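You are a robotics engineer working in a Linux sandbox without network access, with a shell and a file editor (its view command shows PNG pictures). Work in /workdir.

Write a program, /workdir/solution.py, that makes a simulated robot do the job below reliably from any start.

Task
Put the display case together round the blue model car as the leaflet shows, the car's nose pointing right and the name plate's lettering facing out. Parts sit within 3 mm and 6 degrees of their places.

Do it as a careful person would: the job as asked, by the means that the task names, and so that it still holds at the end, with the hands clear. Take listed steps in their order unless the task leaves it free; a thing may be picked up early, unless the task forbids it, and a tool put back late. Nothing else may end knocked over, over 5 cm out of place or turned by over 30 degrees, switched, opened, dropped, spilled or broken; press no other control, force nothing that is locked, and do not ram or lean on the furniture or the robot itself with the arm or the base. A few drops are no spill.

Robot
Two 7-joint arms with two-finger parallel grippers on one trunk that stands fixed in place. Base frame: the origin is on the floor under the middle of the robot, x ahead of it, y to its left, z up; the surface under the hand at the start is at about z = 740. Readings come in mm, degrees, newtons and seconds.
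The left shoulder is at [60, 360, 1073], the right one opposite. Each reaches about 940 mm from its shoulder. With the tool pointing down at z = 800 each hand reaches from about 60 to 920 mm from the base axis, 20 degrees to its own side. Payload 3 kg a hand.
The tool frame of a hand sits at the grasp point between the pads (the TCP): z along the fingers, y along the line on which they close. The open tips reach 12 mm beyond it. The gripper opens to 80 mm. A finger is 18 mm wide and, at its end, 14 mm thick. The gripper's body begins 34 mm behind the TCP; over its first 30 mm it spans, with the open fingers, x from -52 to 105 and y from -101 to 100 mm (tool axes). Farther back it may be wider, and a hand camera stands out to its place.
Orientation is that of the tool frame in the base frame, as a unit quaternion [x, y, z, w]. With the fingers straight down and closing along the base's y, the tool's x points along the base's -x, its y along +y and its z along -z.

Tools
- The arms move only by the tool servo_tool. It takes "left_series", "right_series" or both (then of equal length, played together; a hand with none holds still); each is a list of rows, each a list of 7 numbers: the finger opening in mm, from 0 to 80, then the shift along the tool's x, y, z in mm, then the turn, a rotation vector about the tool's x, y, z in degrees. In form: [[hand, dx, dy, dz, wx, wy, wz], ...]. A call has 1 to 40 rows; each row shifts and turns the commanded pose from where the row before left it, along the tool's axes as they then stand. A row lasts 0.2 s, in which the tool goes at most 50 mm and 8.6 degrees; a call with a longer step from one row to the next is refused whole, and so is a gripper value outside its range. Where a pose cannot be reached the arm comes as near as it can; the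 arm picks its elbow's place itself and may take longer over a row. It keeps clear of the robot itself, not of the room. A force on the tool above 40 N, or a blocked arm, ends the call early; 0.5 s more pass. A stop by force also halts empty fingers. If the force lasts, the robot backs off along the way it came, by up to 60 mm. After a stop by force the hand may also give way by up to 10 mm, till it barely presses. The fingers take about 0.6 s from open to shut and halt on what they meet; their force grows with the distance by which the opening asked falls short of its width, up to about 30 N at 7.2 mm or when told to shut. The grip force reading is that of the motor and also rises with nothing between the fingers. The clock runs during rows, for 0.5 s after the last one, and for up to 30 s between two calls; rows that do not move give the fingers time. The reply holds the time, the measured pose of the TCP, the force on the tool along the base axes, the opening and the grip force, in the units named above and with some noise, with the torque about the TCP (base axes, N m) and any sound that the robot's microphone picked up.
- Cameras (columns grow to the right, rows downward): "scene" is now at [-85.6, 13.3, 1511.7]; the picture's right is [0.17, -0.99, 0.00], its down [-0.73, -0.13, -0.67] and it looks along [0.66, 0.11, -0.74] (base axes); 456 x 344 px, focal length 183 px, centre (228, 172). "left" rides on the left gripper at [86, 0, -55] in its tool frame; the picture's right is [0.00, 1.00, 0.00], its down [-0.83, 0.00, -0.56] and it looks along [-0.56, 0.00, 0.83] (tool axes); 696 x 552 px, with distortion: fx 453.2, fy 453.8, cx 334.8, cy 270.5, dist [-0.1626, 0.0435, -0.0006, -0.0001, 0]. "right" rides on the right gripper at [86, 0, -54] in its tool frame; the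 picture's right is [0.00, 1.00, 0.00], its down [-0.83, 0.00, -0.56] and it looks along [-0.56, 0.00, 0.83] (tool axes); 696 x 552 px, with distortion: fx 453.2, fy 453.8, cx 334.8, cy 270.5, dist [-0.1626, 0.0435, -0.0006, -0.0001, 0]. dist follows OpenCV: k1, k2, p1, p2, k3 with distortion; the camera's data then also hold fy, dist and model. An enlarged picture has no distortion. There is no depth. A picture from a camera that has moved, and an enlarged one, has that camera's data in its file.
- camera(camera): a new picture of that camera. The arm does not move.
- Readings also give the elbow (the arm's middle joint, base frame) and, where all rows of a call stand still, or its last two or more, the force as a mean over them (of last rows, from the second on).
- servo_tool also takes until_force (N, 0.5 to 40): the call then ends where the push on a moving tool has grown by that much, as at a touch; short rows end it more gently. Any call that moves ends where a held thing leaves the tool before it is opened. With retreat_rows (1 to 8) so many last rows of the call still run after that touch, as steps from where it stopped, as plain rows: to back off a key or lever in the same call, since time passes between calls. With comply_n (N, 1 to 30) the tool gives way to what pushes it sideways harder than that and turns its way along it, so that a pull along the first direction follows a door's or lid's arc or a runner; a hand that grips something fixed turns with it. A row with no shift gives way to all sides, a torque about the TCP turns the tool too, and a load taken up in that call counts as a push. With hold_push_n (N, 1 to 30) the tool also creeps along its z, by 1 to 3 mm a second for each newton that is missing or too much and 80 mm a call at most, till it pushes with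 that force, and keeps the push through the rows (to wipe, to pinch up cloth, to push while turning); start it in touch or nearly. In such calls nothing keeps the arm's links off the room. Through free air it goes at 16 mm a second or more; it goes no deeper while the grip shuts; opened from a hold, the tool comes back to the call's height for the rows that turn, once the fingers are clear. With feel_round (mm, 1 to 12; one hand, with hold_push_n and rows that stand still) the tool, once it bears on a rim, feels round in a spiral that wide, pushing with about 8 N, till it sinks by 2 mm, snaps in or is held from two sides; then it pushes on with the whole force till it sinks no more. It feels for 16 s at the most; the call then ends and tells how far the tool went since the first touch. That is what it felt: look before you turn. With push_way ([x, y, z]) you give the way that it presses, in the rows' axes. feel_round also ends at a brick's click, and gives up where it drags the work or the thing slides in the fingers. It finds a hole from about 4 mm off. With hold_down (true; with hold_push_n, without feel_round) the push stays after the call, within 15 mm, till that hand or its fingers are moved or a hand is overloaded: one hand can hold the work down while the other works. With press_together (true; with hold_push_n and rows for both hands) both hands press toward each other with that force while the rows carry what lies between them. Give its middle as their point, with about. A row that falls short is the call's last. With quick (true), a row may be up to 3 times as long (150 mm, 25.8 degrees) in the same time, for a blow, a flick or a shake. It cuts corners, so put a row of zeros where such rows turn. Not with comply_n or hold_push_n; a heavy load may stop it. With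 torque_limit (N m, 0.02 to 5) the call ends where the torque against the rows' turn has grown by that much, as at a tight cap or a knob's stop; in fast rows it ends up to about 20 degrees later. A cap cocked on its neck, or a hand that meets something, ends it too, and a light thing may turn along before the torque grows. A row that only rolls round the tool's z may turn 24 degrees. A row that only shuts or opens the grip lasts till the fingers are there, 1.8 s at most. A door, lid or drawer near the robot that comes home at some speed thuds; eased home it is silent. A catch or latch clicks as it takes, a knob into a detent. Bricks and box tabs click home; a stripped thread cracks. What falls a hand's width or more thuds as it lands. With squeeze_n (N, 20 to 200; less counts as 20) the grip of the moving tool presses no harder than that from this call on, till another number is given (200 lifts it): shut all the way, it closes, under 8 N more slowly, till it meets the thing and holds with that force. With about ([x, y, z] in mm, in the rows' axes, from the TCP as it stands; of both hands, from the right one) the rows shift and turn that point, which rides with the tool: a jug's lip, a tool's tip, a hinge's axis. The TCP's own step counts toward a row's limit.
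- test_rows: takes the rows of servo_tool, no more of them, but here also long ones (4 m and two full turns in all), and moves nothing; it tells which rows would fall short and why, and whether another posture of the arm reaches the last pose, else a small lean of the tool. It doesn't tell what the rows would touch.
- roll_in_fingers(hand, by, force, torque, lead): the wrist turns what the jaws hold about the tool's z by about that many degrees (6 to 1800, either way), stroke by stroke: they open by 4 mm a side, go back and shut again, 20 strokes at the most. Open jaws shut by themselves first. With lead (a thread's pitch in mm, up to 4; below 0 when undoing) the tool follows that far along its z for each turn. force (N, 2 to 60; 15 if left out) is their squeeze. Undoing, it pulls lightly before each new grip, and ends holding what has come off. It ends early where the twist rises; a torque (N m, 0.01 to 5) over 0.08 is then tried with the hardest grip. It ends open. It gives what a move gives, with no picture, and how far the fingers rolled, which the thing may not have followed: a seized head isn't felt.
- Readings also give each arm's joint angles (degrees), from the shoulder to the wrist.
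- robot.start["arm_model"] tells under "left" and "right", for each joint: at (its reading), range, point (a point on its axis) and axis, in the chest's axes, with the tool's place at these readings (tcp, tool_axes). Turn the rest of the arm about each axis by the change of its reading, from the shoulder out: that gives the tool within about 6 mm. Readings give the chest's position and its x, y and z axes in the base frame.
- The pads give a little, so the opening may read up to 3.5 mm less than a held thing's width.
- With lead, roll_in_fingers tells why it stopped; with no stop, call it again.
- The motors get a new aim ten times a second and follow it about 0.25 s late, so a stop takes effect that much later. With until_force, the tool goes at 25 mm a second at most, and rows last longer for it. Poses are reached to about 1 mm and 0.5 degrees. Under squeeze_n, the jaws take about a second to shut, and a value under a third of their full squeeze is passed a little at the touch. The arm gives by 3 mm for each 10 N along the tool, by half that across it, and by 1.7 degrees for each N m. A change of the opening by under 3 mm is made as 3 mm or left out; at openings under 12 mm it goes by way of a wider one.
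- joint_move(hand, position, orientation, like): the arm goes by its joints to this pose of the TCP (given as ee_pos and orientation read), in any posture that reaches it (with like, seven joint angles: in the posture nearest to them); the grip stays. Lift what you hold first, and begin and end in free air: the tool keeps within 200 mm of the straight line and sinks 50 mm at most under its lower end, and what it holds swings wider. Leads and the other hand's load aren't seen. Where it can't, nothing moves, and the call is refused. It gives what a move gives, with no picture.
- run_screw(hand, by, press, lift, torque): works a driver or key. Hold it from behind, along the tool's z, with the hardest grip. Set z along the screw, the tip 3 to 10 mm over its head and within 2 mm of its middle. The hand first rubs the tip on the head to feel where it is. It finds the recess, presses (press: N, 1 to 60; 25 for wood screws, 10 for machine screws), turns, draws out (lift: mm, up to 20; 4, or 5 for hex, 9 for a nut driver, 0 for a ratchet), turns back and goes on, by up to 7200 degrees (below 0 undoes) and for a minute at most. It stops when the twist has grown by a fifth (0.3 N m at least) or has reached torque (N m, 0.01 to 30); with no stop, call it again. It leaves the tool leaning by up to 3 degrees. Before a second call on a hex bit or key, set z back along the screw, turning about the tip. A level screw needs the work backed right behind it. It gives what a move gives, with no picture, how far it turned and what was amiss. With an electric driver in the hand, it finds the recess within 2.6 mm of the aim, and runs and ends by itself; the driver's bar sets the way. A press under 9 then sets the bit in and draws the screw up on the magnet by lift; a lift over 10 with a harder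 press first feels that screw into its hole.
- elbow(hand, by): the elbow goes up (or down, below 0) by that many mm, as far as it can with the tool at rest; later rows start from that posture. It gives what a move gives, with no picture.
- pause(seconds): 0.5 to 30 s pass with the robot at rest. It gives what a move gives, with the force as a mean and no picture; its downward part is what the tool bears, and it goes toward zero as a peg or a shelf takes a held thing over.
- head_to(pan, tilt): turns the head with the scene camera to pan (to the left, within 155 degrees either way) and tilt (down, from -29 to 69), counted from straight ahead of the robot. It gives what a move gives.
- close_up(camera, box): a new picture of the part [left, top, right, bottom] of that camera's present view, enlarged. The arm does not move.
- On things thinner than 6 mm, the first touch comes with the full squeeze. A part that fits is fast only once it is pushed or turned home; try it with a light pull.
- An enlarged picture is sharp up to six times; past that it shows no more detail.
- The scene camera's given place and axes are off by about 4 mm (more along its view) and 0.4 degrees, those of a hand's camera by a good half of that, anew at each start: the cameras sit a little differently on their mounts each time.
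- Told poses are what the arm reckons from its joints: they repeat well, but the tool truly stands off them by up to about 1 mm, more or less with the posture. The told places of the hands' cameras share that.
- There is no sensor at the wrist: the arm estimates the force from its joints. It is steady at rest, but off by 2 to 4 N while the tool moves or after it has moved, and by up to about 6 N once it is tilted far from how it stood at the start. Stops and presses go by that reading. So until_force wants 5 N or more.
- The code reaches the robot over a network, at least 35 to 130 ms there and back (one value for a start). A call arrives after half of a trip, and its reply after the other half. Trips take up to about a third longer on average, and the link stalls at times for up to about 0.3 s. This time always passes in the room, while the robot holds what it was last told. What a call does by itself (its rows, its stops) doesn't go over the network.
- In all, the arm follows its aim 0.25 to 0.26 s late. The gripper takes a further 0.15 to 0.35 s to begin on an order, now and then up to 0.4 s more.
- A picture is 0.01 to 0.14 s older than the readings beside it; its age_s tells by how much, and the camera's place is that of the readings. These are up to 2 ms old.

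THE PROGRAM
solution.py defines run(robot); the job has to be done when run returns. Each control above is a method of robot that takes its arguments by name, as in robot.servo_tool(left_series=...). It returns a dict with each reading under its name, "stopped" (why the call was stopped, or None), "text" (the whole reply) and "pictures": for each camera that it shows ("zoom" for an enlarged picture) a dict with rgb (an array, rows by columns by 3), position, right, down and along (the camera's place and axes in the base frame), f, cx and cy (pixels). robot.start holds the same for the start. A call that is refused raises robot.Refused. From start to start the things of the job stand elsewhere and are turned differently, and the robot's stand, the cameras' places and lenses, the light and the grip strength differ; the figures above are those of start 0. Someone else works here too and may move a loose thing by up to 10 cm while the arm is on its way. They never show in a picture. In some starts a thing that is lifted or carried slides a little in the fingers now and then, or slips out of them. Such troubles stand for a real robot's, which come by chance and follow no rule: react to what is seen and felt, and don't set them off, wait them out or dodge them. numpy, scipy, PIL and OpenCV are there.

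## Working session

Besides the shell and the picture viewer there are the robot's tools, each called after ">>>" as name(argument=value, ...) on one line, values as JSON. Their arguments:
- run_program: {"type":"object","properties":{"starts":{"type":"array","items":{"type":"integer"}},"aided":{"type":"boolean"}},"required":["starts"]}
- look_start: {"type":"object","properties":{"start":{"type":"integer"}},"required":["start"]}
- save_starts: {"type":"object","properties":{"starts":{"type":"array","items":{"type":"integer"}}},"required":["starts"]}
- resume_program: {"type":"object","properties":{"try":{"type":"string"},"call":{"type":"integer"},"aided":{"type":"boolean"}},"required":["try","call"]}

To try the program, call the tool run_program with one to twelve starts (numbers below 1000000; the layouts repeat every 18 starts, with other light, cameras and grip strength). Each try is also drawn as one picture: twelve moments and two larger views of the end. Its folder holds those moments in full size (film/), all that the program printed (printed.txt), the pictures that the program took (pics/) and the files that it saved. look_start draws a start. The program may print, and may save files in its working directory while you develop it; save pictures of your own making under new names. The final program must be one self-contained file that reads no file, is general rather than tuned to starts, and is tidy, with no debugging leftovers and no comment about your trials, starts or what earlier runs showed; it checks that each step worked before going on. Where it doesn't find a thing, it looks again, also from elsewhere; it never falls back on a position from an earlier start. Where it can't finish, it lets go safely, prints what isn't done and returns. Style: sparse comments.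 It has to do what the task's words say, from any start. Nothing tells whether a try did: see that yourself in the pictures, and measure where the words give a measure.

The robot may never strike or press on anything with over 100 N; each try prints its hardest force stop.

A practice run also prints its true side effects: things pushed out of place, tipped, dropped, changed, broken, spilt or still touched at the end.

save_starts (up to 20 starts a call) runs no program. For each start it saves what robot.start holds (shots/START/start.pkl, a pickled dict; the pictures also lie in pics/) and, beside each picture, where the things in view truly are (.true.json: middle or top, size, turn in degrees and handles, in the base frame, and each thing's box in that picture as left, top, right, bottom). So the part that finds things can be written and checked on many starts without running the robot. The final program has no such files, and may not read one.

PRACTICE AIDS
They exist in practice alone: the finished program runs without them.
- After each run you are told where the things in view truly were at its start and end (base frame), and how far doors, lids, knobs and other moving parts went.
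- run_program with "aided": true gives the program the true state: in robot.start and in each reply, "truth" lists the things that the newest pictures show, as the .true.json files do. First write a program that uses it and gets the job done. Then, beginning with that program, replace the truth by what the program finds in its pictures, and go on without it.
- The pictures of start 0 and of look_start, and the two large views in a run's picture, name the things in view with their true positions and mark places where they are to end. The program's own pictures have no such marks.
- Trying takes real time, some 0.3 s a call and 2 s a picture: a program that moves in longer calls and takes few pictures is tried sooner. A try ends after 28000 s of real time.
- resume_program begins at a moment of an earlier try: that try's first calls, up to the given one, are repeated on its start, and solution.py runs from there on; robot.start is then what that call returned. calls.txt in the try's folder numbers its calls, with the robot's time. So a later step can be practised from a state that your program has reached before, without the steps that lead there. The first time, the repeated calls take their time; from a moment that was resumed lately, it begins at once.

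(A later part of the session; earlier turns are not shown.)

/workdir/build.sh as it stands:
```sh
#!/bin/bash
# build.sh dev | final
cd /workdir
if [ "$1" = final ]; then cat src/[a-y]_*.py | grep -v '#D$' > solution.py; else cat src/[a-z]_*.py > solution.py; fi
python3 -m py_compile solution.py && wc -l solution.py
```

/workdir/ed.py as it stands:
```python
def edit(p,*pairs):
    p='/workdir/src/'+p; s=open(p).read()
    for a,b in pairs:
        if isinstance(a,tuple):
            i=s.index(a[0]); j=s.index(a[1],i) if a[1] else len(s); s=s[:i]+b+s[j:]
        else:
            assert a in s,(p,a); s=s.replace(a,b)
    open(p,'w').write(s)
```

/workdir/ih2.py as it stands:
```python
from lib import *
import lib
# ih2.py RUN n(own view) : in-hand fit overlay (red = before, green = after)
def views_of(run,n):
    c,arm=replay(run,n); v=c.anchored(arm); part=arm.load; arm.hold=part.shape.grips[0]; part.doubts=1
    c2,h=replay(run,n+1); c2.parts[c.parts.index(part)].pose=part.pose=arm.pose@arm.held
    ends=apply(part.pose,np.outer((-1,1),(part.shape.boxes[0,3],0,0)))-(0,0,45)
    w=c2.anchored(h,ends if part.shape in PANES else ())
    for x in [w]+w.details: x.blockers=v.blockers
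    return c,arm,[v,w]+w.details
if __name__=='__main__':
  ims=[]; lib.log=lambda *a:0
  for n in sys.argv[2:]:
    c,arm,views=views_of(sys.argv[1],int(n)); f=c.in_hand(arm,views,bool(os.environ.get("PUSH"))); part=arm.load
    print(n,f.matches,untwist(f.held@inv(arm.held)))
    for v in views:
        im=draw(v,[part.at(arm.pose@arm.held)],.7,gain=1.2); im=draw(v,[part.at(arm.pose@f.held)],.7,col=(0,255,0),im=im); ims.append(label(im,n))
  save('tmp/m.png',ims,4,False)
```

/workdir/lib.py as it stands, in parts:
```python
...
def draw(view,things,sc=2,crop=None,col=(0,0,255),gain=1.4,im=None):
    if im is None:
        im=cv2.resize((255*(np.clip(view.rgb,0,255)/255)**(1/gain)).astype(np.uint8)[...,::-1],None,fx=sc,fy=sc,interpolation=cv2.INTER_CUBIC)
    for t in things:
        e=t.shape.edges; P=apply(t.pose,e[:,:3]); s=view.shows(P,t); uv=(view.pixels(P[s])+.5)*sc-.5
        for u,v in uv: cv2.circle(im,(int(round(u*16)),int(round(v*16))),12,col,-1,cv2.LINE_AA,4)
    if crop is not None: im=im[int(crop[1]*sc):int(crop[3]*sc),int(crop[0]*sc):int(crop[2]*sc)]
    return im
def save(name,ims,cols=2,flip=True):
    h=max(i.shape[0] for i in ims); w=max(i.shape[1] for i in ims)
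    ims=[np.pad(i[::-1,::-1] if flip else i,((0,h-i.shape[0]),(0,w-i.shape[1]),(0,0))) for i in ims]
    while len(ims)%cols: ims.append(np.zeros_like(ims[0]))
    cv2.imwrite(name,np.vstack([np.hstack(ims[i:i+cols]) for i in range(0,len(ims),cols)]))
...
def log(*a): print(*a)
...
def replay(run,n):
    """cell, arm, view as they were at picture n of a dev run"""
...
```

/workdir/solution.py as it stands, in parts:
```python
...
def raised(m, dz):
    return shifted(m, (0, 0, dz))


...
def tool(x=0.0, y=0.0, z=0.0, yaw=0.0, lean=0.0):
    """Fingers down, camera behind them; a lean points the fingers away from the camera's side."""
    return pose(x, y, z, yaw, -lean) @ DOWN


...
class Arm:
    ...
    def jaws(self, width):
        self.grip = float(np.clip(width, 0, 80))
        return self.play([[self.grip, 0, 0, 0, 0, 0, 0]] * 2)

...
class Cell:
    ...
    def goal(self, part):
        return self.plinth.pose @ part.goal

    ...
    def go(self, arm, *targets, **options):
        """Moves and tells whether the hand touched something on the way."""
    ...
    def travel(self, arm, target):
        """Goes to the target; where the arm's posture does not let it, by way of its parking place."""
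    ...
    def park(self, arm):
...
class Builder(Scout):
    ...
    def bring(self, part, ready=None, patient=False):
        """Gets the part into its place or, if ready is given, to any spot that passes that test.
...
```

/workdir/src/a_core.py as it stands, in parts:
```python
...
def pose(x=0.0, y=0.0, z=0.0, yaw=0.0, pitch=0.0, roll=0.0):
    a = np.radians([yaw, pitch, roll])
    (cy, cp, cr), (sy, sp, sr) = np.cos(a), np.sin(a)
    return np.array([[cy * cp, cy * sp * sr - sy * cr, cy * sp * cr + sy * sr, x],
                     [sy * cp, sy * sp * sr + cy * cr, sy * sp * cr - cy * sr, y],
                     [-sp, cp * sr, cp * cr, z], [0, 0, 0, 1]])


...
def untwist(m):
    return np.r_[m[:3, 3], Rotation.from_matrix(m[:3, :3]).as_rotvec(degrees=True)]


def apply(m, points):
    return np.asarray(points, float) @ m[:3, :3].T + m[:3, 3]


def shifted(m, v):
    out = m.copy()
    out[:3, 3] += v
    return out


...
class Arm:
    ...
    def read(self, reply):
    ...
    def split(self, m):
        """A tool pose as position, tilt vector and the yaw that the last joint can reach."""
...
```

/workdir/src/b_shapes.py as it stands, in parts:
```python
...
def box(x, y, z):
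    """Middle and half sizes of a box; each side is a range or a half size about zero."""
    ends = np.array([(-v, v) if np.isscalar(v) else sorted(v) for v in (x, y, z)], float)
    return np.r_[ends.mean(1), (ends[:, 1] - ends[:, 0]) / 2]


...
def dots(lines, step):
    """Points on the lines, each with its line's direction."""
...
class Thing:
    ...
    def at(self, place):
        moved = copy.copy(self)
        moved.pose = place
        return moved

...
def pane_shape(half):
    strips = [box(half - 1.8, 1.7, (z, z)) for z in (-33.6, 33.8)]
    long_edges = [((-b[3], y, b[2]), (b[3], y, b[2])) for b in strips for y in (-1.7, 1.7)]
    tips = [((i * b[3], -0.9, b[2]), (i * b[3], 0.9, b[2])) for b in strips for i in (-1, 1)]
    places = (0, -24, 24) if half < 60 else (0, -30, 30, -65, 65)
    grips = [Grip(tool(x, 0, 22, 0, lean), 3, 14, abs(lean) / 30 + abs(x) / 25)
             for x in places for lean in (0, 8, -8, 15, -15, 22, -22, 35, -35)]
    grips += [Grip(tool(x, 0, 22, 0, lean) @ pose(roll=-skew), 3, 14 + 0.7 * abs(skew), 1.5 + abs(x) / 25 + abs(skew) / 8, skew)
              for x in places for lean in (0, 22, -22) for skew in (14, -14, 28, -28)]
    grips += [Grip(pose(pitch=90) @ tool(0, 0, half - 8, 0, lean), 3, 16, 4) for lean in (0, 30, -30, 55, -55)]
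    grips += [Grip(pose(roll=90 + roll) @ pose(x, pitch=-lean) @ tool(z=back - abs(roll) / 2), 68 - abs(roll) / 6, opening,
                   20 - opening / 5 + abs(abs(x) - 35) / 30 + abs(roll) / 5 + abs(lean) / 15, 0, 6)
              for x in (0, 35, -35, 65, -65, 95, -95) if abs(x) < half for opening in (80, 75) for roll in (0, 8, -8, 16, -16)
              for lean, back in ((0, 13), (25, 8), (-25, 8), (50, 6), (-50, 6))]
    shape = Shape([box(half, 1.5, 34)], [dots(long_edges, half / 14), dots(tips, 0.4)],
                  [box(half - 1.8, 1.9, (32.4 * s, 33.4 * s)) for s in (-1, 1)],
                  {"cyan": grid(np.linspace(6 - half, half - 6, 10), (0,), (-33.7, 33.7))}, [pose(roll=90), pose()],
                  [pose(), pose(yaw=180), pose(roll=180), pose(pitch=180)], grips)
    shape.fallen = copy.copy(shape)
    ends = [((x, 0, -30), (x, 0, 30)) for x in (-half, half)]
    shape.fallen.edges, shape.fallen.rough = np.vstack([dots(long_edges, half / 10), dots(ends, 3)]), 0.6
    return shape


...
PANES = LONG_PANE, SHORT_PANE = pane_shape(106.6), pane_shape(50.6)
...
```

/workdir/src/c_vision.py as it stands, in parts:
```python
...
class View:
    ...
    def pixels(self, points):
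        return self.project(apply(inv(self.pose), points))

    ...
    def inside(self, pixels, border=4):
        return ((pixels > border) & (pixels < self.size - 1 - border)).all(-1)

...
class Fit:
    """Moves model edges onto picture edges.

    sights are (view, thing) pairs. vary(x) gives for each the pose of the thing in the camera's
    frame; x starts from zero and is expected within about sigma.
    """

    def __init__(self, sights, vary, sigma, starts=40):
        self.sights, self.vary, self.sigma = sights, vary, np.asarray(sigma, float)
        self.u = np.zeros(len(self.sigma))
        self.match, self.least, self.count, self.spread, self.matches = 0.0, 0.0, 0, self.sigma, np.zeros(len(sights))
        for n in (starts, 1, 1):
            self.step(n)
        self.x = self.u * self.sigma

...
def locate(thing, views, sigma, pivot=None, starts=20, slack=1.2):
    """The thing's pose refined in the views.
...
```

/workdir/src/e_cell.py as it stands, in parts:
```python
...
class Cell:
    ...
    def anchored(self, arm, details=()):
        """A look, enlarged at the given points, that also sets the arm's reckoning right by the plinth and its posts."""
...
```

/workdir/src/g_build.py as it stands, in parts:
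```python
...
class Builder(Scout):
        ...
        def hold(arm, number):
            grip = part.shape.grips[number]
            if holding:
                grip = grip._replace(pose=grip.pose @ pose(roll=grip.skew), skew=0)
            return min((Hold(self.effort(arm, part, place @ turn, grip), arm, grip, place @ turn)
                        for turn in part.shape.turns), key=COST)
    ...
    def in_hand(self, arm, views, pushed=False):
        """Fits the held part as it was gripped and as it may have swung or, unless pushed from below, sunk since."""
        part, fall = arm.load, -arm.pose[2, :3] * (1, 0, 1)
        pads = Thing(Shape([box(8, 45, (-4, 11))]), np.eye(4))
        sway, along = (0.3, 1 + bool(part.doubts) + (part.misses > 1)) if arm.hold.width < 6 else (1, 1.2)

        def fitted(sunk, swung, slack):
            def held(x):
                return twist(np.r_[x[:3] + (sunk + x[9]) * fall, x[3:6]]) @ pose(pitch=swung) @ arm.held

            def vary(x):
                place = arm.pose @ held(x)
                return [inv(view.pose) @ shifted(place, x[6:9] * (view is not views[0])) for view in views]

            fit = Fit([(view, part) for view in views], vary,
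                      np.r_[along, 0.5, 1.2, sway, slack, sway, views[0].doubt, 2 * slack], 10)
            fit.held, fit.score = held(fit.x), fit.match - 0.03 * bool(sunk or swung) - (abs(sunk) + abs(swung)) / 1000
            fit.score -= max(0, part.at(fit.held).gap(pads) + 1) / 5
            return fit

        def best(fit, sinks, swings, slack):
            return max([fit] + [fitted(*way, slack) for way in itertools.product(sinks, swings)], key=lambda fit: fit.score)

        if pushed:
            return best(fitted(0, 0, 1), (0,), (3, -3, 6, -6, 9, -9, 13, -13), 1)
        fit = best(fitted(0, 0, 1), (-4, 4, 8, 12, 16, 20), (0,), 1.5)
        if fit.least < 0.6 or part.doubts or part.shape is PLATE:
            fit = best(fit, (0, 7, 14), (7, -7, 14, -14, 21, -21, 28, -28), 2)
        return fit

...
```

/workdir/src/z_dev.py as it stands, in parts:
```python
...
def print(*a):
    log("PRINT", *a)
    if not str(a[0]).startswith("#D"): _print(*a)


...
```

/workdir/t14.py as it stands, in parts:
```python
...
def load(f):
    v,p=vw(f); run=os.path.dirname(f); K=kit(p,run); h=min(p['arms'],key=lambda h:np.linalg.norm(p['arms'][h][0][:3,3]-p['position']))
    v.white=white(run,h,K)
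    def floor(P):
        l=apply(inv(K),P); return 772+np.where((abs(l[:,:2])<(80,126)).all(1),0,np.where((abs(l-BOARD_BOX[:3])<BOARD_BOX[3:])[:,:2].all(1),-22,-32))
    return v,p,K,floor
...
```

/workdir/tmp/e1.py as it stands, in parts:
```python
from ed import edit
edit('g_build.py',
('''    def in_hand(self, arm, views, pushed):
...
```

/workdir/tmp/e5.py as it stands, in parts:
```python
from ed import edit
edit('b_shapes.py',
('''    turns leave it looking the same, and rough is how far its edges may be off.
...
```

```bash
cd /workdir; cat > t45.py <<'E'
from lib import *
import lib,re
from ih2 import views_of
lib.log=lambda *a:0
def arrs(l): return [np.array(a.split(),float) for a in re.findall(r'\[([^\[\]]*)\]',l)]
old={s:s.core for s in PANES}
new={s:np.array([box(s.boxes[0,3]-1.8,1.7,(z,z)) for z in (-33.7,33.7)]) for s in PANES}
R=[]
for f in sorted(glob.glob('runs/049*/log.txt'))[int(sys.argv[1])::2]:
    run=f.split('/')[1]; L=open(f).read().split('\n')
    for i,l in enumerate(L):
        if ' entered ' in l:
            j=max(k for k in range(i) if ' inspect ' in L[k]); n=int(L[j-2].split()[1][1:])
            c,arm,views=views_of(run,n); arm.load.doubts=0; r=[]
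            for cores in (old,new):
                for s in PANES: s.core=cores[s]
                fit=c.in_hand(arm,views); r.append(np.r_[fit.x[6:9],untwist(fit.held@inv(arm.held)),fit.count,fit.matches])
            R.append((run,n,l.split()[3],r))
pickle.dump(R,open('tmp/r%s.pkl'%sys.argv[1],'wb'))
E
python t45.py 0 & python t45.py 1; wait; python - <<'E'
import pickle,numpy as np
np.set_printoptions(precision=2,suppress=True,linewidth=200)
R=pickle.load(open('/workdir/tmp/r0.pkl','rb'))+pickle.load(open('/workdir/tmp/r1.pkl','rb'))
for k in ('long','short'):
    for i in (0,1):
        A=np.array([r[3][i] for r in R if r[2]==k and len(r[3][i])==14]); print(k,i,len(A),A.mean(0),'\n      ',A.std(0))
for r in R:
    if abs(r[3][0]-r[3][1])[:9].max()>0.6: print(r[:3],'\n',r[3][0],'\n',r[3][1])
E
```

```text
long 0 25 [  0.13  -0.04   0.5    0.04   0.2    0.3   -0.05  -0.    -0.07 134.36   0.67   0.66   0.76   0.81] 
       [ 0.11  0.48  0.25  0.43  0.65  0.67  0.11  0.18  0.11 19.51  0.08  0.08  0.08  0.11]
long 1 25 [  0.17  -0.12   0.5    0.13   0.23   0.23  -0.02   0.04  -0.07 196.48   0.66   0.71   0.74   0.79] 
       [ 0.17  0.58  0.2   0.51  0.61  0.62  0.14  0.17  0.1  31.59  0.15  0.08  0.06  0.06]
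short 0 25 [ -0.2    0.27   0.51  -0.07   0.     0.28  -0.     0.06  -0.02 204.56   0.7    0.65   0.81   0.8 ] 
       [ 0.39  0.43  0.37  0.28  0.29  0.65  0.14  0.34  0.13 16.37  0.07  0.1   0.1   0.09]
short 1 25 [ -0.24   0.14   0.35  -0.01   0.01   0.14   0.     0.01  -0.03 271.76   0.68   0.73   0.79   0.78] 
       [ 0.32  0.16  0.36  0.29  0.29  0.57  0.13  0.25  0.14 13.54  0.07  0.07  0.07  0.06]
('049_start54', 61, 'long') 
 [  0.39   0.06   1.19   0.05   0.4    2.09  -0.24  -0.02  -0.07 145.     0.89   0.67   0.77   0.91] 
 [  0.09   0.31   0.78   0.3    0.34   1.13  -0.23   0.11  -0.06 206.     0.76   0.73   0.83   0.74]
('049_start54', 89, 'short') 
 [  0.21   0.12   0.44   0.13  -0.41   1.02  -0.06  -0.69  -0.14 201.     0.72   0.67   0.53   0.7 ] 
 [ -0.52   0.11  -0.2    0.05  -0.45   0.12  -0.08  -0.11  -0.24 267.     0.69   0.71   0.77   0.74]
('049_start56', 95, 'long') 
 [  0.13  -0.01   0.46  -0.    -0.92   0.08  -0.03   0.02  -0.27 135.     0.66   0.61   0.72   0.71] 
 [  0.22  -0.78   0.5    0.76  -0.95   0.14   0.07  -0.01  -0.25 199.     0.67   0.69   0.82   0.83]
('049_start58', 93, 'short') 
 [  0.59   2.29   1.39   0.06  -0.18  -0.51  -0.13   0.36  -0.21 217.     0.57   0.51   0.74   0.95] 
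 [  0.14  -0.33   0.92   0.17  -0.13  -0.35  -0.03  -0.03  -0.15 276.     0.55   0.71   0.63   0.72]
('049_start53', 75, 'long') 
 [ -0.07   0.32  -0.11  -0.32  -1.21  -1.49  -0.2    0.31  -0.14 150.     0.61   0.63   0.89   0.64] 
 [  0.09   0.27   0.18  -0.26  -0.22  -1.69  -0.04   0.22  -0.11 217.     0.03   0.71   0.64   0.73]
('049_start53', 89, 'short') 
 [  0.35   0.11   1.1   -0.08   0.36   0.57  -0.15  -0.06  -0.18 187.     0.73   0.63   0.65   0.85] 
 [ -0.47   0.18   0.78   0.05   0.36   0.38  -0.14   0.03  -0.18 257.     0.72   0.72   0.86   0.83]
('049_start55', 89, 'short') 
 [  0.89   0.21   1.11  -0.49   0.44   0.85  -0.06  -0.04   0.04 189.     0.74   0.67   0.72   0.91] 
 [ -0.23   0.23   0.79  -0.29   0.5    0.77  -0.12   0.14  -0.13 270.     0.7    0.71   0.79   0.87]
('049_start57', 91, 'short') 
 [ -0.78   0.22   0.81  -0.31   0.32   0.48   0.12   0.35   0.03 220.     0.73   0.63   0.74   0.8 ] 
 [  1.03   0.21   0.67  -0.43   0.32   0.46   0.12   0.23   0.04 280.     0.73   0.65   0.7    0.83]
('049_start59', 107, 'long') 
 [  0.11  -0.29   0.59   0.28   0.66   0.59  -0.06   0.22  -0.02 177.     0.71   0.6    0.68   0.59] 
 [  0.25  -1.24   0.62   0.97   0.65   0.66  -0.02   0.2   -0.   238.     0.63   0.7    0.76   0.73]
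('049_start59', 147, 'short') 
 [ -0.59   0.08   0.16  -0.15  -0.13   0.68  -0.01   0.07  -0.06 227.     0.68   0.65   0.91   0.92] 
 [ -0.32   0.03  -0.2   -0.11  -0.13  -0.01  -0.02   0.13  -0.07 292.     0.66   0.74   0.77   0.74]
```

```bash
cd /workdir; python - <<'E'
from ed import edit
edit('c_vision.py',
 ("""frame; x starts from zero and is expected within about sigma.""","""frame; x is expected within about sigma of zero, and starts from there or from an earlier fit."""),
 ("def __init__(self, sights, vary, sigma, starts=40):","def __init__(self, sights, vary, sigma, starts=40, earlier=None):"),
 ("        self.u = np.zeros(len(self.sigma))\n","        self.u = earlier.u if earlier else np.zeros(len(self.sigma))\n"))
edit('g_build.py',
 ("""            fit = Fit([(view, part) for view in views], vary,
                      np.r_[along, 0.5, 1.2, sway, slack, sway, views[0].doubt, 2 * slack], 10)
""","""            sigma = np.r_[along, 0.5, 1.2, sway, slack, sway, doubt, 2 * slack]
            fit = Fit([(views[0], part)], vary, sigma, 10)
            fit = Fit([(view, part) for view in views], vary, sigma, 10, fit) if views[1:] else fit
"""),
 ("""if arm.hold.width < 6 else (1, 1.2)
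""","""if arm.hold.width < 6 else (1, 1.2)
        doubt = views[0].doubt
        if part.shape in PANES and doubt.max() < 2:
            doubt = np.minimum(doubt, 0.5 / (abs(part.pose[:3, 1]) + 0.01))
"""))
E
cp tmp/r0.pkl tmp/o0.pkl; cp tmp/r1.pkl tmp/o1.pkl; time (python t45.py 0 & python t45.py 1; wait); cat > t46.py <<'E'
import pickle,numpy as np
np.set_printoptions(precision=2,suppress=True,linewidth=200)
R=pickle.load(open('/workdir/tmp/r0.pkl','rb'))+pickle.load(open('/workdir/tmp/r1.pkl','rb'))
O=pickle.load(open('/workdir/tmp/o0.pkl','rb'))+pickle.load(open('/workdir/tmp/o1.pkl','rb'))
for k in ('long','short'):
    for i in (0,1):
        A=np.array([r[3][i] for r in R if r[2]==k and len(r[3][i])==14]); print(k,i,len(A),A.mean(0),'\n      ',A.std(0),A.min(0)[-4:])
for r,o in zip(R,O):
    if abs(o[3][0]-r[3][1])[:9].max()>0.7: print(r[:3],'\n',o[3][0],'\n',r[3][1])
E
python t46.py
```

```text
long 0 25 [  0.14  -0.04   0.56   0.02   0.19   0.4   -0.03   0.    -0.06 136.12   0.68   0.66   0.76   0.81] 
       [ 0.12  0.48  0.26  0.43  0.67  0.64  0.1   0.18  0.11 22.12  0.09  0.09  0.09  0.11] [0.53 0.52 0.58 0.58]
long 1 25 [  0.18  -0.08   0.53   0.1    0.18   0.32  -0.02   0.04  -0.07 196.52   0.68   0.71   0.74   0.8 ] 
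       [ 0.18  0.58  0.16  0.51  0.69  0.45  0.14  0.17  0.09 31.52  0.07  0.07  0.06  0.06] [0.54 0.49 0.62 0.69]
short 0 25 [ -0.15   0.16   0.48  -0.04   0.01   0.27  -0.01   0.09  -0.03 204.72   0.69   0.66   0.82   0.79] 
       [ 0.38  0.13  0.37  0.31  0.29  0.6   0.14  0.32  0.13 16.05  0.07  0.1   0.09  0.08] [0.54 0.47 0.63 0.64]
short 1 25 [ -0.19   0.15   0.41  -0.02   0.01   0.19   0.01  -0.01  -0.03 272.     0.68   0.73   0.78   0.78] 
       [ 0.42  0.14  0.33  0.32  0.3   0.59  0.14  0.24  0.14 13.66  0.07  0.07  0.07  0.06] [0.51 0.61 0.63 0.6 ]
('049_start54', 61, 'long') 
 [  0.39   0.06   1.19   0.05   0.4    2.09  -0.24  -0.02  -0.07 145.     0.89   0.67   0.77   0.91] 
 [  0.1    0.31   0.77   0.3    0.34   1.13  -0.23   0.11  -0.06 206.     0.76   0.73   0.83   0.74]
('049_start56', 95, 'long') 
 [  0.13  -0.01   0.46  -0.    -0.92   0.08  -0.03   0.02  -0.27 135.     0.66   0.61   0.72   0.71] 
 [  0.22  -0.79   0.48   0.76  -0.94   0.1    0.05  -0.01  -0.26 197.     0.66   0.69   0.82   0.83]
('049_start58', 93, 'short') 
 [  0.59   2.29   1.39   0.06  -0.18  -0.51  -0.13   0.36  -0.21 217.     0.57   0.51   0.74   0.95] 
 [  0.14  -0.12   0.77   0.17  -0.12  -0.33  -0.03  -0.02  -0.15 276.     0.55   0.71   0.63   0.71]
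('049_start53', 75, 'long') 
 [ -0.07   0.32  -0.11  -0.32  -1.21  -1.49  -0.2    0.31  -0.14 150.     0.61   0.63   0.89   0.64] 
 [  0.31   0.54   0.5   -0.52  -1.41  -0.18  -0.05   0.22  -0.08 218.     0.54   0.7    0.75   0.78]
('049_start53', 89, 'short') 
 [  0.35   0.11   1.1   -0.08   0.36   0.57  -0.15  -0.06  -0.18 187.     0.73   0.63   0.65   0.85] 
 [ -0.48   0.18   0.8    0.04   0.36   0.41  -0.14   0.03  -0.18 257.     0.72   0.72   0.86   0.83]
('049_start57', 91, 'short') 
 [ -0.78   0.22   0.81  -0.31   0.32   0.48   0.12   0.35   0.03 220.     0.73   0.63   0.74   0.8 ] 
 [  1.03   0.18   0.69  -0.43   0.32   0.46   0.12   0.23   0.04 280.     0.73   0.65   0.7    0.83]
('049_start59', 107, 'long') 
 [  0.11  -0.29   0.59   0.28   0.66   0.59  -0.06   0.22  -0.02 177.     0.71   0.6    0.68   0.59] 
 [  0.23  -1.24   0.56   0.97   0.64   0.59  -0.01   0.2   -0.01 236.     0.63   0.69   0.76   0.73]
real	0m47.982s
user	1m30.393s
sys	0m0.582s
```

```bash
cd /workdir; python - <<'E'
from ed import edit
edit('b_shapes.py',
 ("""                  [box(half - 1.8, 1.9, (32.4 * s, 33.4 * s)) for s in (-1, 1)],
""","""                  [box(half - 1.8, 1.7, (z, z)) for z in (-33.7, 33.7)],
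"""),
 ("""    shape.fallen.edges, shape.fallen.rough =""","""    shape.fallen.core = np.array([box(half - 1.8, 1.9, (32.4 * s, 33.4 * s)) for s in (-1, 1)])
    shape.fallen.edges, shape.fallen.rough ="""))
E
python - <<'E'
from lib import *
import lib
from ih2 import views_of
lib.log=lambda *a:0
ims=[]
for run,n in (('049_start57',91),('049_start53',89)):
  c,arm,views=views_of(run,n); arm.load.doubts=0; part=arm.load; f=c.in_hand(arm,views); print(f.x,f.matches)
  for v in views[2:]:
    P=shifted(arm.pose@f.held,f.x[6:9])
    tips=apply(P,[(s*50,0,z) for s in (-1,1) for z in (-33.6,33.6)]); uv=v.pixels(tips); 
    for p in uv[v.inside(uv,10)]:
        x,y=p; cr=(max(x-40,0),max(y-25,0),x+40,y+25)
        ims.append(draw(v,[part.at(P)],4,crop=cr,gain=1.2))
save('tmp/m.png',ims,4)
E
```

```text
[-0.48  0.32  0.26  0.12  0.23  0.04  1.03  0.18  0.68  0.2 ] [0.73 0.65 0.7  0.83]
[ 0.08  0.36  0.08 -0.14  0.01 -0.2  -0.48  0.18  0.75  0.23] [0.72 0.72 0.85 0.83]
```

View /workdir/tmp/m.png

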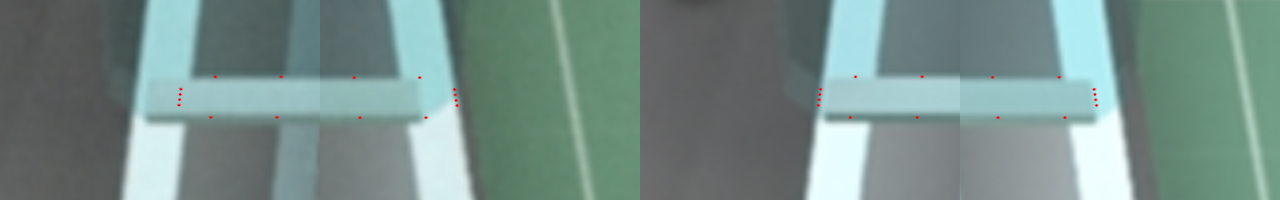

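```bash
cd /workdir; cat > t47.py <<'E'
from lib import *
import lib,re
from ih2 import views_of
lib.log=lambda *a:0
def tipshape(s,step):
    h=s.boxes[0,3]-1.8
    t=copy.copy(s); t.edges=dots([((i*h,-0.9,z),(i*h,0.9,z)) for z in (-33.6,33.8) for i in (-1,1)],step); return t
base={s:s.edges for s in PANES}
dense={s:np.vstack([s.edges[abs(s.edges[:,3])>0.5],tipshape(s,0.15).edges]) for s in PANES}
out=[]
for f in sorted(glob.glob('runs/049*/log.txt'))[int(sys.argv[1])::2]:
    run=f.split('/')[1]; L=open(f).read().split('\n')
    for i,l in enumerate(L):
        if ' entered ' in l:
            j=max(k for k in range(i) if ' inspect ' in L[k]); n=int(L[j-2].split()[1][1:])
            c,arm,views=views_of(run,n); arm.load.doubts=0; r=[]; part=arm.load
            for e in (base,dense):
                for s in PANES: s.edges=e[s]
                fit=c.in_hand(arm,views); P=shifted(arm.pose@fit.held,fit.x[6:9])
                t=part.at(P); t.shape=tipshape(part.shape,0.2)
                g=locate(t,views[1:],(1.5,.01,.01,.01,.01,.01),slack=0.001)
                r+=[g.x[0],g.match,g.count]
            for s in PANES: s.edges=base[s]
            if max(abs(r[0]),abs(r[3]))>0.4 or r[1]<0.4: print(run,n,l.split()[3],np.array(r),flush=True)
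E
python t47.py 0 & python t47.py 1; wait
```

```text
049_start49 72 long [-1.97  0.62 27.   -0.01  0.62 27.  ]
049_start48 98 short [-0.01  0.28 54.   -0.    0.32 54.  ]
049_start49 100 short [-0.02  0.32 54.   -0.01  0.36 54.  ]
049_start51 113 short [ 0.46  0.54 27.    0.57  0.52 27.  ]
049_start53 103 short [-0.02  0.35 54.   -0.    0.38 54.  ]
049_start54 89 short [-1.67  0.5  54.   -0.02  0.58 54.  ]
049_start55 61 long [ 0.02  0.22 58.    0.01  0.23 59.  ]
049_start57 105 short [-0.02  0.4  54.   -0.01  0.41 54.  ]
049_start58 153 short [-0.02  0.38 45.   -0.01  0.38 45.  ]
049_start59 133 short [-0.58  0.68 45.   -0.58  0.73 45.  ]
```

```bash
cd /workdir; sed -i 's/tipshape(s,0.15)/tipshape(s,0.2)/; s/if max(abs(r\[0\]),abs(r\[3\]))>0.4 or r\[1\]<0.4:/if max(abs(r[0]),abs(r[3]))>0.4 or n==91 or abs(r[3]-r[7])>9:/; s/r+=\[g.x\[0\],g.match,g.count\]/r+=[g.x[0],g.match,fit.x[6]]/; s/ or abs(r\[3\]-r\[7\])>9//' t47.py; python t47.py 0 & python t47.py 1; wait; cat > t48.py <<'E'
from lib import *
import lib,re
lib.log=lambda *a:0
def tipshape(s,step):
    h=s.boxes[0,3]-1.8
    return dots([((i*h,-0.9,z),(i*h,0.9,z)) for z in (-33.6,33.8) for i in (-1,1)],step)
base={s:s.edges for s in PANES}
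dense={s:np.vstack([s.edges[abs(s.edges[:,3])>0.5],tipshape(s,0.2)]) for s in PANES}
old={s:s.fallen.core for s in PANES}; new={s:s.core for s in PANES}
R={}
for f in sorted(glob.glob('runs/049*/log.txt')):
    run=f.split('/')[1]; L=open(f).read().split('\n')
    for i,l in enumerate(L):
        w=l.split()
        if len(w)>4 and w[2]=='pick' and w[4]=='pane' and l.count('[')==2 and len(re.findall(r'\[([^\]]*)\]',l)[0].split())==1:
            n=int(w[1][1:]); c,arm=replay(run,n); v=c.anchored(arm)
            cand=[p for p in c.parts[5:9] if p.pose is not None and not p.seated and p.name.startswith(w[3])]
            part=min(cand,key=lambda p:abs(apply(inv(arm.pose),p.pose[:3,3])[1]))
            if abs(part.pose[2,2])<0.99: continue
            r=[]
            for e,k in ((base,old),(base,new),(dense,new)):
                for s in PANES: s.edges=e[s]; s.core=k[s]
                g=locate(part,[v],(1.5,1.5,1.45,.3,.3,.75),pose(*part.pose[:3,3]),slack=.3); r.append(np.r_[g.match,g.count,g.x[:3]])
            R.setdefault(w[3],[]).append(r)
for k,r in R.items():
    r=np.array(r); print(k,len(r)); print(r.mean(0)); print(r.std(0)); print(r.min(0)[:,0])
E
python t48.py
```

```text
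049_start49 72 long [-1.97  0.62  0.04 -0.01  0.62 -0.05]
049_start51 113 short [ 0.46  0.54 -0.77  0.57  0.52 -0.68]
049_start53 89 short [-0.03  0.57 -0.48 -1.07  0.56  0.41]
049_start54 89 short [-1.67  0.5   0.43 -0.03  0.56 -0.81]
049_start57 91 short [ 0.06  0.53  1.03 -0.05  0.62 -0.89]
049_start59 133 short [-0.58  0.68 -0.2  -0.58  0.72 -0.19]
long 24
[[ 0.79 73.25  0.21  0.13  0.05]
 [ 0.8  79.83  0.21  0.13  0.05]
 [ 0.81 94.83  0.19  0.13  0.12]]
[[0.03 3.2  0.18 0.15 0.31]
 [0.03 7.55 0.18 0.17 0.31]
 [0.04 7.55 0.18 0.17 0.33]]
[0.74 0.75 0.74]
short 24
[[ 0.73 75.79  0.32 -0.27 -0.24]
 [ 0.73 77.67  0.32 -0.27 -0.24]
 [ 0.75 92.75  0.31 -0.28 -0.21]]
[[0.05 6.44 0.2  0.37 0.42]
 [0.05 5.75 0.2  0.38 0.42]
 [0.06 5.74 0.21 0.38 0.45]]
[0.58 0.58 0.59]
```

```bash
cd /workdir; sed -i 's/dots(tips, 0.4)\]/dots(tips, 0.2)]/' src/b_shapes.py; cat res.py; cat tmp/then.py; cat src/z_dev.py | head -70; grep -n "check" runs/049_start54/log.txt | tail -4 | cut -c1-100; grep -n "plan lid" runs/049_start54/log.txt | cut -c1-60
```

```text
# dev: go on from the state of an earlier try
def _resume(self):
    import glob
    folder = glob.glob("/workdir/runs/" + _FROM[0])[0]
    for n in range(1, _FROM[1] + 1):
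        d = pickle.load(open(f"{folder}/v{n:03d}.pkl", "rb"))
        arm = self.arms[d["arm"] == "right"]
        arm.mount, arm.white = d["mount"], d["white"]
    self.lay_out(d["kit"])
    self.plinth.pose = self.studs.pose = d["plinth"]
    for arm in self.arms:
        arm.camera = arm.camera @ arm.mount
    for p, (m, s) in zip(self.parts, d["parts"]):
        p.pose, p.seated = m, s
    self.arms[0].call("pause", seconds=0.5)
    for arm in self.arms:
        arm.aim, arm.grip = arm.pose, 80.0
    _then(self)


_init = Builder.__init__


def _initing(self, robot, parts):
    robot.start = pickle.load(open(f"/workdir/shots/{_FROM[2]}/start.pkl", "rb"))
    _init(self, robot, parts)


Builder.__init__, Builder.assemble = _initing, _resume
_FROM = ("045_start41", 87, 5)
def _then(self):
    part = self.parts[6]
    part.pose = self.kit @ twist([15.89, -160.49, 5.71, 128.25, 18.62, 6.38])
    self.bring(part)
    raise Failure("end")


import pickle, time
np.set_printoptions(precision=2, suppress=True, linewidth=250)
_dev = {"n": 0, "t": 0, "truth": None}


def log(*a):
    def f(v):
        if isinstance(v, (float, np.floating)): return "%.2f" % v
        if isinstance(v, tuple): return "(" + " ".join(map(f, v)) + ")"
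        return " ".join(str(v).split())
    with open("log.txt", "a") as o: o.write("%4.0f #%d " % (_dev["t"], _dev["n"]) + " ".join(map(f, a)) + "\n")


def keep(cell, arm, view):
    _dev["n"] += 1
    d = dict(_dev["pic"], arm=arm.name, mount=arm.mount, offset=arm.offset, white=arm.white, kit=cell.kit, plinth=cell.plinth.pose, truth=_dev["truth"],
             arms={a.name: (a.pose, a.width) for a in cell.arms}, held=arm.held, load=arm.load and cell.parts.index(arm.load),
             parts=[(p.pose, p.seated) for p in cell.parts])
    d["rgb"] = cv2.imencode(".png", np.asarray(d["rgb"]))[1]
    pickle.dump(d, open("v%03d.pkl" % _dev["n"], "wb"))


def verdict(cell, part):
    key = part.name.replace("corner ", "").replace("name ", "").split()[0]
    t = min((t for t in _dev["truth"] or [] if key in t["name"]), key=lambda t: np.linalg.norm(t["centre"] - part.pose[:3, 3]), default=None)
    log("FOUND", part.name, (inv(cell.kit) @ part.pose)[:3, 3].round(), "tilt %.0f" % np.degrees(np.arccos(min(1, abs(part.pose[2, 2])))),
        *(("true", t["tilt"], "err", (part.pose[:3, 3] - t["centre"]).round(1)) if t else ()))


_call = Arm.call


def _logged(self, control, **arguments):
    r = _call(self, control, **arguments)
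    _dev["t"] = r.get("time", _dev["t"])
    if control == "camera": _dev["pic"], _dev["truth"] = r["pictures"][self.name], r.get("truth")
    if control == "close_up": _dev["pic"] = r["pictures"]["zoom"]
    extra = [l[:200] for l in r["text"].split("\n") if control not in ("camera", "close_up") and not l.startswith(("left_", "right_", "time", "chest", "head", "left joints", "right joints", "stopped", "stops so far", "hardest press"))]
    if extra or r.get("stopped") and "as much as was asked" not in r.get("stopped") or control == "joint_move":
        log("!!", control, self.name, r.get("stopped"), extra, self.pose[:3, 3], self.joints)
    if self.side < 0: _dev["elbow"] = min(_dev.get("elbow", 0), self.elbow[1])
    if self.load and control == "servo_tool": _dev["carry"] = _dev.get("carry", 0) + 1
    return r


Arm.call = _logged
_print = print


def print(*a):
    log("PRINT", *a)
    if not str(a[0]).startswith("#D"): _print(*a)


_run = run


def run(robot):
    try:
        _run(robot)
    except Exception:
        import traceback
        open("log.txt", "a").write(traceback.format_exc()[-1200:])
        _print("CRASH")
    finally:
        log("END elbow", _dev.get("elbow"), "cpu", time.process_time())
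        r = robot.camera(camera="scene")
        pickle.dump(dict(r["pictures"]["scene"], truth=r.get("truth")), open("end.pkl", "wb"))
183: 453 #97 check 63 0.81 [-0. 0.27 -0.55 0.13 0.14 0.27] 0.61
201: 503 #111 check 65 0.85 [-0.01 0.31 -0.54 0.22 0.2 0.39] 0.62
216: 546 #119 check 208 0.77 [ 0.17 0.17 -0.14 0.05 -0.04 0.03] 0.28
233: 594 #126 check 107 0.90 [-0.2 0.48 0.14 0.17 -0.23 -0.33] 0.54
202: 503 #111 plan lid left 0.41 0.00 [553.1 444.79 776.28 0
```

```bash
cd /workdir; awk '$2>=498 && $2<=506 || $3>=498 && $3<=506' runs/049_start54/calls.txt | cut -c1-100 | head; head -3 runs/049_start54/calls.txt | cut -c1-150; cat > tmp/then.py <<'E'
_FROM = ("049_start54", 111, 0)
def _then(self):
    self.parts[8].seated = True
    self.parts[8].pose = self.goal(self.parts[8])
    arm = self.arms[1]
    self.park(self.arms[0])
    arm.jaws(0)
    at = self.kit @ pose(30, -150, -2) @ tool(0, 0, 0, 0) @ pose(roll=-25)
    if at[1, 2] < 0: at = self.kit @ pose(30, -150, -2) @ tool(0, 0, 0, 0) @ pose(roll=25)
    self.travel(arm, raised(shifted(at, (0, -15, 0)), 90))
    self.go(arm, shifted(at, (0, -15, 0)), step=5, until_force=10)
    log("shove", self.go(arm, shifted(at, (0, 24, 0)), step=3, until_force=25), arm.pose[:3, 3] - self.kit[:3, 3])
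    self.go(arm, shifted(arm.aim, (0, -30, 0)), shifted(arm.aim, (0, -40, 100)))
    arm.jaws(80)
    while left := [part for part in self.parts if part.shaken or not part.seated]:
        twins = [part for part in left if part.shape is left[0].shape]
        for patient, part in itertools.product((True, False), twins):
            self.bring(part, patient=patient)
E
./build.sh dev; cat res.py tmp/then.py >> solution.py
```

```text
384 499.0 s servo_tool
385 500.8 s servo_tool
386 503.0 s servo_tool
387 503.1 s camera
388 503.3 s test_rows
1 0.4 s test_rows
2 2.5 s servo_tool
3 2.8 s camera
2051 solution.py
```

>>> resume_program(try="049_start54", call=386)

```text
start 54: the program ran to its end; ended at 621 s after 82 calls; force stops 0; side effects: none; picture: runs/050_start54/film.png
truly, at the start (base frame, mm): slotted corner post middle [665.0, 205.0, 793.0], turned -90.0 degrees; slotted corner post middle [665.0, 155.0, 793.0], turned -90.0 degrees; slotted corner post middle [665.0, 105.0, 793.0], turned -90.0 degrees; slotted corner post middle [665.0, 55.0, 793.0], turned -90.0 degrees; blue model car middle [540.0, -185.0, 774.0], turned 0.0 degrees; long clear pane middle [540.0, -60.0, 784.0], turned 0.0 degrees; long clear pane middle [540.0, -100.0, 784.0], turned 0.0 degrees; short clear pane middle [652.0, 300.0, 784.0], turned 0.0 degrees; short clear pane middle [652.0, 260.0, 784.0], turned 0.0 degrees; clear case lid middle [553.0, 445.0, 766.0], turned -138.0 degrees; name plate middle [490.0, 283.0, 759.0], turned 0.0 degrees; case plinth middle [507.0, 115.0, 765.0], turned -90.0 degrees; display case project board middle [560.0, 105.0, 754.0], turned -90.0 degrees; display case leaflet middle [864.0, 159.0, 873.0], turned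 -81.0 degrees
truly, at the end (base frame, mm): slotted corner post middle [571.0, 225.0, 797.0], turned 0.0 degrees; slotted corner post middle [463.0, 225.0, 797.0], turned 0.0 degrees; slotted corner post middle [463.0, 5.0, 797.0], turned -90.0 degrees; slotted corner post middle [571.0, 5.0, 797.0], turned -90.0 degrees; blue model car middle [518.0, 114.0, 796.0], turned -90.0 degrees; long clear pane middle [571.0, 115.0, 806.0], turned -90.0 degrees; long clear pane middle [464.0, 116.0, 806.0], turned 90.0 degrees; short clear pane middle [518.0, 225.0, 806.0], turned 0.0 degrees; short clear pane middle [517.0, 5.0, 806.0], turned 0.0 degrees; clear case lid middle [517.0, 116.0, 849.0], turned -90.0 degrees; name plate middle [439.0, 115.0, 781.0], turned -91.0 degrees; folded blue t-shirt middle [660.0, 803.0, 771.0], turned -89.0 degrees; folded blue t-shirt middle [663.0, 807.0, 750.0], turned -91.0 degrees
The display case is complete.
```

```bash
cd /workdir; cut -c1-170 runs/050_start54/log.txt | head -20
```

```text
 520 #0 shove True [ 34.37 -150.79 7.68]
 523 #0 plan lid left 0.41 0.00 [553.1 444.79 776.28 0.03 -0.07 0. -48.15] [ 0. 0. 9.5 0. 0. 90. ]
 528 #1 anchor left 580 0.50 [ 1.5 0.78 -0.48 -0.39 -0.25 -0.36] [0.23 0.09 0.3 ]
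 532 #2 anchor left 531 0.59 [ 1.26 -0.04 -0.06 -0.14 -0.21 -0.1 ] [0.21 0.42 0.46]
 536 #3 anchor left 362 0.59 [ 1.62 0.6 0.73 -0.22 -0.27 0.02] [0.56 0.5 0.71]
 540 #4 anchor left 4 0.95 [-0. 0.11 -0.16 0.01 -0. -0. ] [1.8 1.66 0.99]
 540 #4 pick lid left 240 [0.68] [ 0.7 -0.39 -0.08 -0.05 -0.25 -0.09]
 542 #5 pick lid left 400 [0.68 0.64] [-0.27 0.18 -0.31 -0.01 0.02 0. ]
 545 #5 grip 23.00 [-0.25 0.45 -0.21 -0.09 -0.14 0.08]
 555 #6 anchor left 439 0.35 [ 0.25 -0.43 0.14 0.02 -0.55 -0.03] [0.09 0.11 0.12]
 555 #6 track 0.35 [ 0.18 -0.71 -0.27 0.03 -0.09 -0.01]
 555 #7 anchor right 584 0.59 [-1.13 1.18 -0.32 0.09 -0.09 0.1 ] [0.2 0.25 0.48]
 555 #7 inspect lid 289 [0.57 0.8 ] [ 0.09 -0.34 -0.33 0.24 0.26 -0.07] [0.3 0.84 0.26] 
 559 #7 hover [1.04 0.4 0.7 ]
 560 #7 hover [0.94 0.4 0.6 ]
 561 #7 hover [1.04 0.4 0.6 ]
 562 #7 hover [0.95 0.41 1.23]
 563 #7 hover [0.85 0.51 1.13]
 565 #7 down True -0.35 [ 0.32 0.23 -0.35 -0.03 -0.13 -0.24] [ 0.2 -0.3 0.6]
 569 #8 anchor left 426 0.45 [ 0.71 -0.07 -0.14 0.08 -0.13 -0.04] [0.1 0.1 0.11]
```

```bash
cd /workdir; cat > tmp/then.py <<'E'
_FROM = ("049_start54", 111, 0)
def _then(self):
    self.parts[8].seated = True
    self.parts[8].pose = self.goal(self.parts[8])
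    arm = self.arms[1]
    self.park(self.arms[0])
    arm.jaws(0)
    at = self.kit @ tool(-105, -60, -2, 0, -35)
    self.travel(arm, raised(at, 60))
    self.go(arm, at, step=5, until_force=10)
    log("shove", self.go(arm, shifted(at, (24, 0, 0)), step=3, until_force=25), arm.pose[:3, 3] - self.kit[:3, 3])
    self.go(arm, shifted(arm.aim, (-30, 0, 0)), shifted(arm.aim, (-40, 0, 100)))
    arm.jaws(80)
    while left := [part for part in self.parts if part.shaken or not part.seated]:
        twins = [part for part in left if part.shape is left[0].shape]
        for patient, part in itertools.product((True, False), twins):
            self.bring(part, patient=patient)
E
./build.sh dev; cat res.py tmp/then.py >> solution.py; python - <<'E'
from lib import *
print(tool(0,0,0,0,-35)[:3,2])
E
```

```text
2051 solution.py
[-0.57  0.   -0.82]
```

>>> resume_program(try="049_start54", call=386)

```text
start 54: the program ran to its end; ended at 514 s after 7 calls; force stops 0; side effects: none; picture: runs/051_start54/film.png
truly, at the start (base frame, mm): slotted corner post middle [665.0, 205.0, 793.0], turned -90.0 degrees; slotted corner post middle [665.0, 155.0, 793.0], turned -90.0 degrees; slotted corner post middle [665.0, 105.0, 793.0], turned -90.0 degrees; slotted corner post middle [665.0, 55.0, 793.0], turned -90.0 degrees; blue model car middle [540.0, -185.0, 774.0], turned 0.0 degrees; long clear pane middle [540.0, -60.0, 784.0], turned 0.0 degrees; long clear pane middle [540.0, -100.0, 784.0], turned 0.0 degrees; short clear pane middle [652.0, 300.0, 784.0], turned 0.0 degrees; short clear pane middle [652.0, 260.0, 784.0], turned 0.0 degrees; clear case lid middle [553.0, 445.0, 766.0], turned -138.0 degrees; name plate middle [490.0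, 283.0, 759.0], turned 0.0 degrees; case plinth middle [507.0, 115.0, 765.0], turned -90.0 degrees; display case project board middle [560.0, 105.0, 754.0], turned -90.0 degrees; display case leaflet middle [864.0, 159.0, 873.0], turned -81.0 degrees
truly, at the end (base frame, mm): slotted corner post middle [571.0, 225.0, 797.0], turned 0.0 degrees; slotted corner post middle [463.0, 225.0, 797.0], turned 0.0 degrees; slotted corner post middle [463.0, 5.0, 797.0], turned -90.0 degrees; slotted corner post middle [571.0, 5.0, 797.0], turned -90.0 degrees; blue model car middle [518.0, 114.0, 796.0], turned -90.0 degrees; long clear pane middle [571.0, 114.0, 806.0], turned -90.0 degrees; long clear pane middle [463.0, 114.0, 806.0], turned 90.0 degrees; short clear pane middle [518.0, 225.0, 806.0], turned 0.0 degrees; short clear pane middle [517.0, 5.0, 806.0], turned 0.0 degrees; clear case lid middle [553.0, 445.0, 766.0], turned -138.0 degrees; name plate middle [345.0, 193.0, 749.0], turned -90.0 degrees; folded blue t-shirt middle [660.0, 803.0, 771.0], turned -89.0 degrees; folded blue t-shirt middle [663.0, 807.0, 750.0], turned -91.0 degrees
Stopped: no clear way for the right hand
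Not done: lid, name plate
```

```bash
cd /workdir; sed -i 's/tool(-105, -60, -2, 0, -35)/tool(-105, -60, -2, 0, 35)/' tmp/then.py; ./build.sh dev; cat res.py tmp/then.py >> solution.py
```

```text
2051 solution.py
```

>>> resume_program(try="049_start54", call=386)

```text
start 54: the program ran to its end; ended at 678 s after 130 calls; force stops 0; side effects: none; picture: runs/052_start54/film.png
truly, at the start (base frame, mm): slotted corner post middle [665.0, 205.0, 793.0], turned -90.0 degrees; slotted corner post middle [665.0, 155.0, 793.0], turned -90.0 degrees; slotted corner post middle [665.0, 105.0, 793.0], turned -90.0 degrees; slotted corner post middle [665.0, 55.0, 793.0], turned -90.0 degrees; blue model car middle [540.0, -185.0, 774.0], turned 0.0 degrees; long clear pane middle [540.0, -60.0, 784.0], turned 0.0 degrees; long clear pane middle [540.0, -100.0, 784.0], turned 0.0 degrees; short clear pane middle [652.0, 300.0, 784.0], turned 0.0 degrees; short clear pane middle [652.0, 260.0, 784.0], turned 0.0 degrees; clear case lid middle [553.0, 445.0, 766.0], turned -138.0 degrees; name plate middle [490.0, 283.0, 759.0], turned 0.0 degrees; case plinth middle [507.0, 115.0, 765.0], turned -90.0 degrees; display case project board middle [560.0, 105.0, 754.0], turned -90.0 degrees; display case leaflet middle [864.0, 159.0, 873.0], turned -81.0 degrees
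truly, at the end (base frame, mm): slotted corner post middle [575.0, 227.0, 797.0], turned 2.0 degrees; slotted corner post middle [467.0, 222.0, 797.0], turned 2.0 degrees; slotted corner post middle [477.0, 2.0, 797.0], turned -87.0 degrees; slotted corner post middle [585.0, 7.0, 797.0], turned -87.0 degrees; blue model car middle [527.0, 114.0, 796.0], turned -87.0 degrees; long clear pane middle [580.0, 116.0, 806.0], turned -87.0 degrees; long clear pane middle [472.0, 112.0, 806.0], turned 92.0 degrees; short clear pane middle [521.0, 224.0, 806.0], turned 3.0 degrees; short clear pane middle [531.0, 5.0, 806.0], turned 3.0 degrees; clear case lid middle [526.0, 115.0, 849.0], turned -87.0 degrees; name plate middle [448.0, 111.0, 781.0], turned -88.0 degrees; folded blue t-shirt middle [660.0, 803.0, 771.0], turned -89.0 degrees; folded blue t-shirt middle [663.0, 807.0, 750.0], turned -91.0 degrees
The display case is complete.
```

```bash
cd /workdir; grep -E "shove|track|PRINT|check|FOUND|down" runs/052_start54/log.txt | cut -c1-130 | head -40
```

```text
 523 #0 shove False [-83.43 -60.19 -2.32]
 538 #1 track 0.59 [ 5.23 -0.91 -0.15 0.01 -0.09 2.44]
 569 #7 down True -0.17 [ 0.71 -0.07 -0.17 0.01 -0.14 0.05] [-1.3 -0.5 1.3]
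 574 #8 check 206 0.81 [-0.16 0.25 -0.15 0.06 0.05 0.09] 0.33
 576 #9 check 99 0.72 [-0.3 0.03 0.41 0.05 -0.11 0.38] 0.51
 578 #10 check 93 0.84 [-0.27 0.06 0.2 0.2 -0.02 0.19] 0.34
 583 #11 check 123 0.55 [-0.06 -0.05 0.15 -0.29 -0.16 0.24] 0.20
 587 #12 track 0.38 [-0.17 -0.08 -0.57 -0.03 -0.02 -0.21]
 587 #12 check 123 0.41 [-0.01 -0.05 0.02 -0.16 0.01 -0.17] 0.12
 590 #13 check 224 0.46 [ 0.23 0.02 0.16 0.02 -0.09 0.06] 0.28
 593 #14 check 231 0.69 [ 0.63 -0.35 -0.1 -0.09 0.04 0.1 ] 0.73
 594 #15 check 112 0.91 [-0.44 -0.02 -0.11 -0.03 -0.22 0.14] 0.45
 606 #16 check 112 0.91 [ 0.36 0.02 -0.23 0.04 0.32 0.02] 0.43
 613 #17 check 108 0.82 [-0.03 0.64 -0.28 -0.24 -0.1 0.02] 0.70
 624 #18 check 108 0.92 [ 0.02 -0.35 -0.2 0.26 0.07 0.29] 0.40
 635 #20 track 0.40 [-2.15 -0.78 -1.64 0. -0.02 0.06]
 668 #24 down True 0.31 [-0.24 -0.23 0.31 -0.09 -0.03 -0.06] [ 2.3 0. -0.6]
 672 #25 check 107 0.86 [-0.15 0.35 0.1 0.22 -0.19 -0.34] 0.40
 678 #25 PRINT The display case is complete.
```

```bash
cd /workdir; ./build.sh dev; cat ev.py
```

```text
2051 solution.py
import sys,glob,re
# ev.py run [width] : short digest of each start's log
for d in sorted(glob.glob(f'/workdir/runs/{sys.argv[1]}*'),key=lambda s:int(s.split('start')[1])):
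    L=open(d+'/log.txt').read().split('\n'); print('==',d.split('/')[-1],[l for l in L if 'END' in l]); lost=False; last=None
    for l in L:
        nums=[float(x) for x in re.findall(r'-?\d+\.\d*',l)]
        w=l.split()
        if len(w)<3: continue
        k=w[2]; bad=k in('PRINT','nudge','nudged','meeting','touch') or (k=='!!' and 'joint_move' not in l) or (not w[1].startswith('#') and ('Error' in l or 'Refused' in l)) or 'SLID' in l
        if 'slipped from' in l or 'pause' in l: bad=False
        if 'INJECT' in l or 'slipped from' in l: lost=True
        if k=='!!' and 'thud' in l: bad=False
        if k=='FOUND': bad=lost
        if k=='plan': bad=lost and nums[1]>1.4; l=' '.join(w[:8])
        if k=='down': bad=abs(nums[0])>2.5 or max(map(abs,nums[1:3]))>1.5
        if k=='grip': bad=max(map(abs,nums[1:4]))>1.5
        if k=='check': bad=nums[0]<.55 or 1.6<nums[-1]<20
        if k=='anchor': bad=int(w[4])>60 and (nums[0]<.37 or max(map(abs,nums[1:4]))>3.5)
        if k=='recognise': bad=not nums
        if bad and w[2:]!=last: print(' ',' '.join(l.split()).replace('PRINT ','').replace('corner ','')[:int(sys.argv[2]) if len(sys.argv)>2 else 130]); last=w[2:]
```

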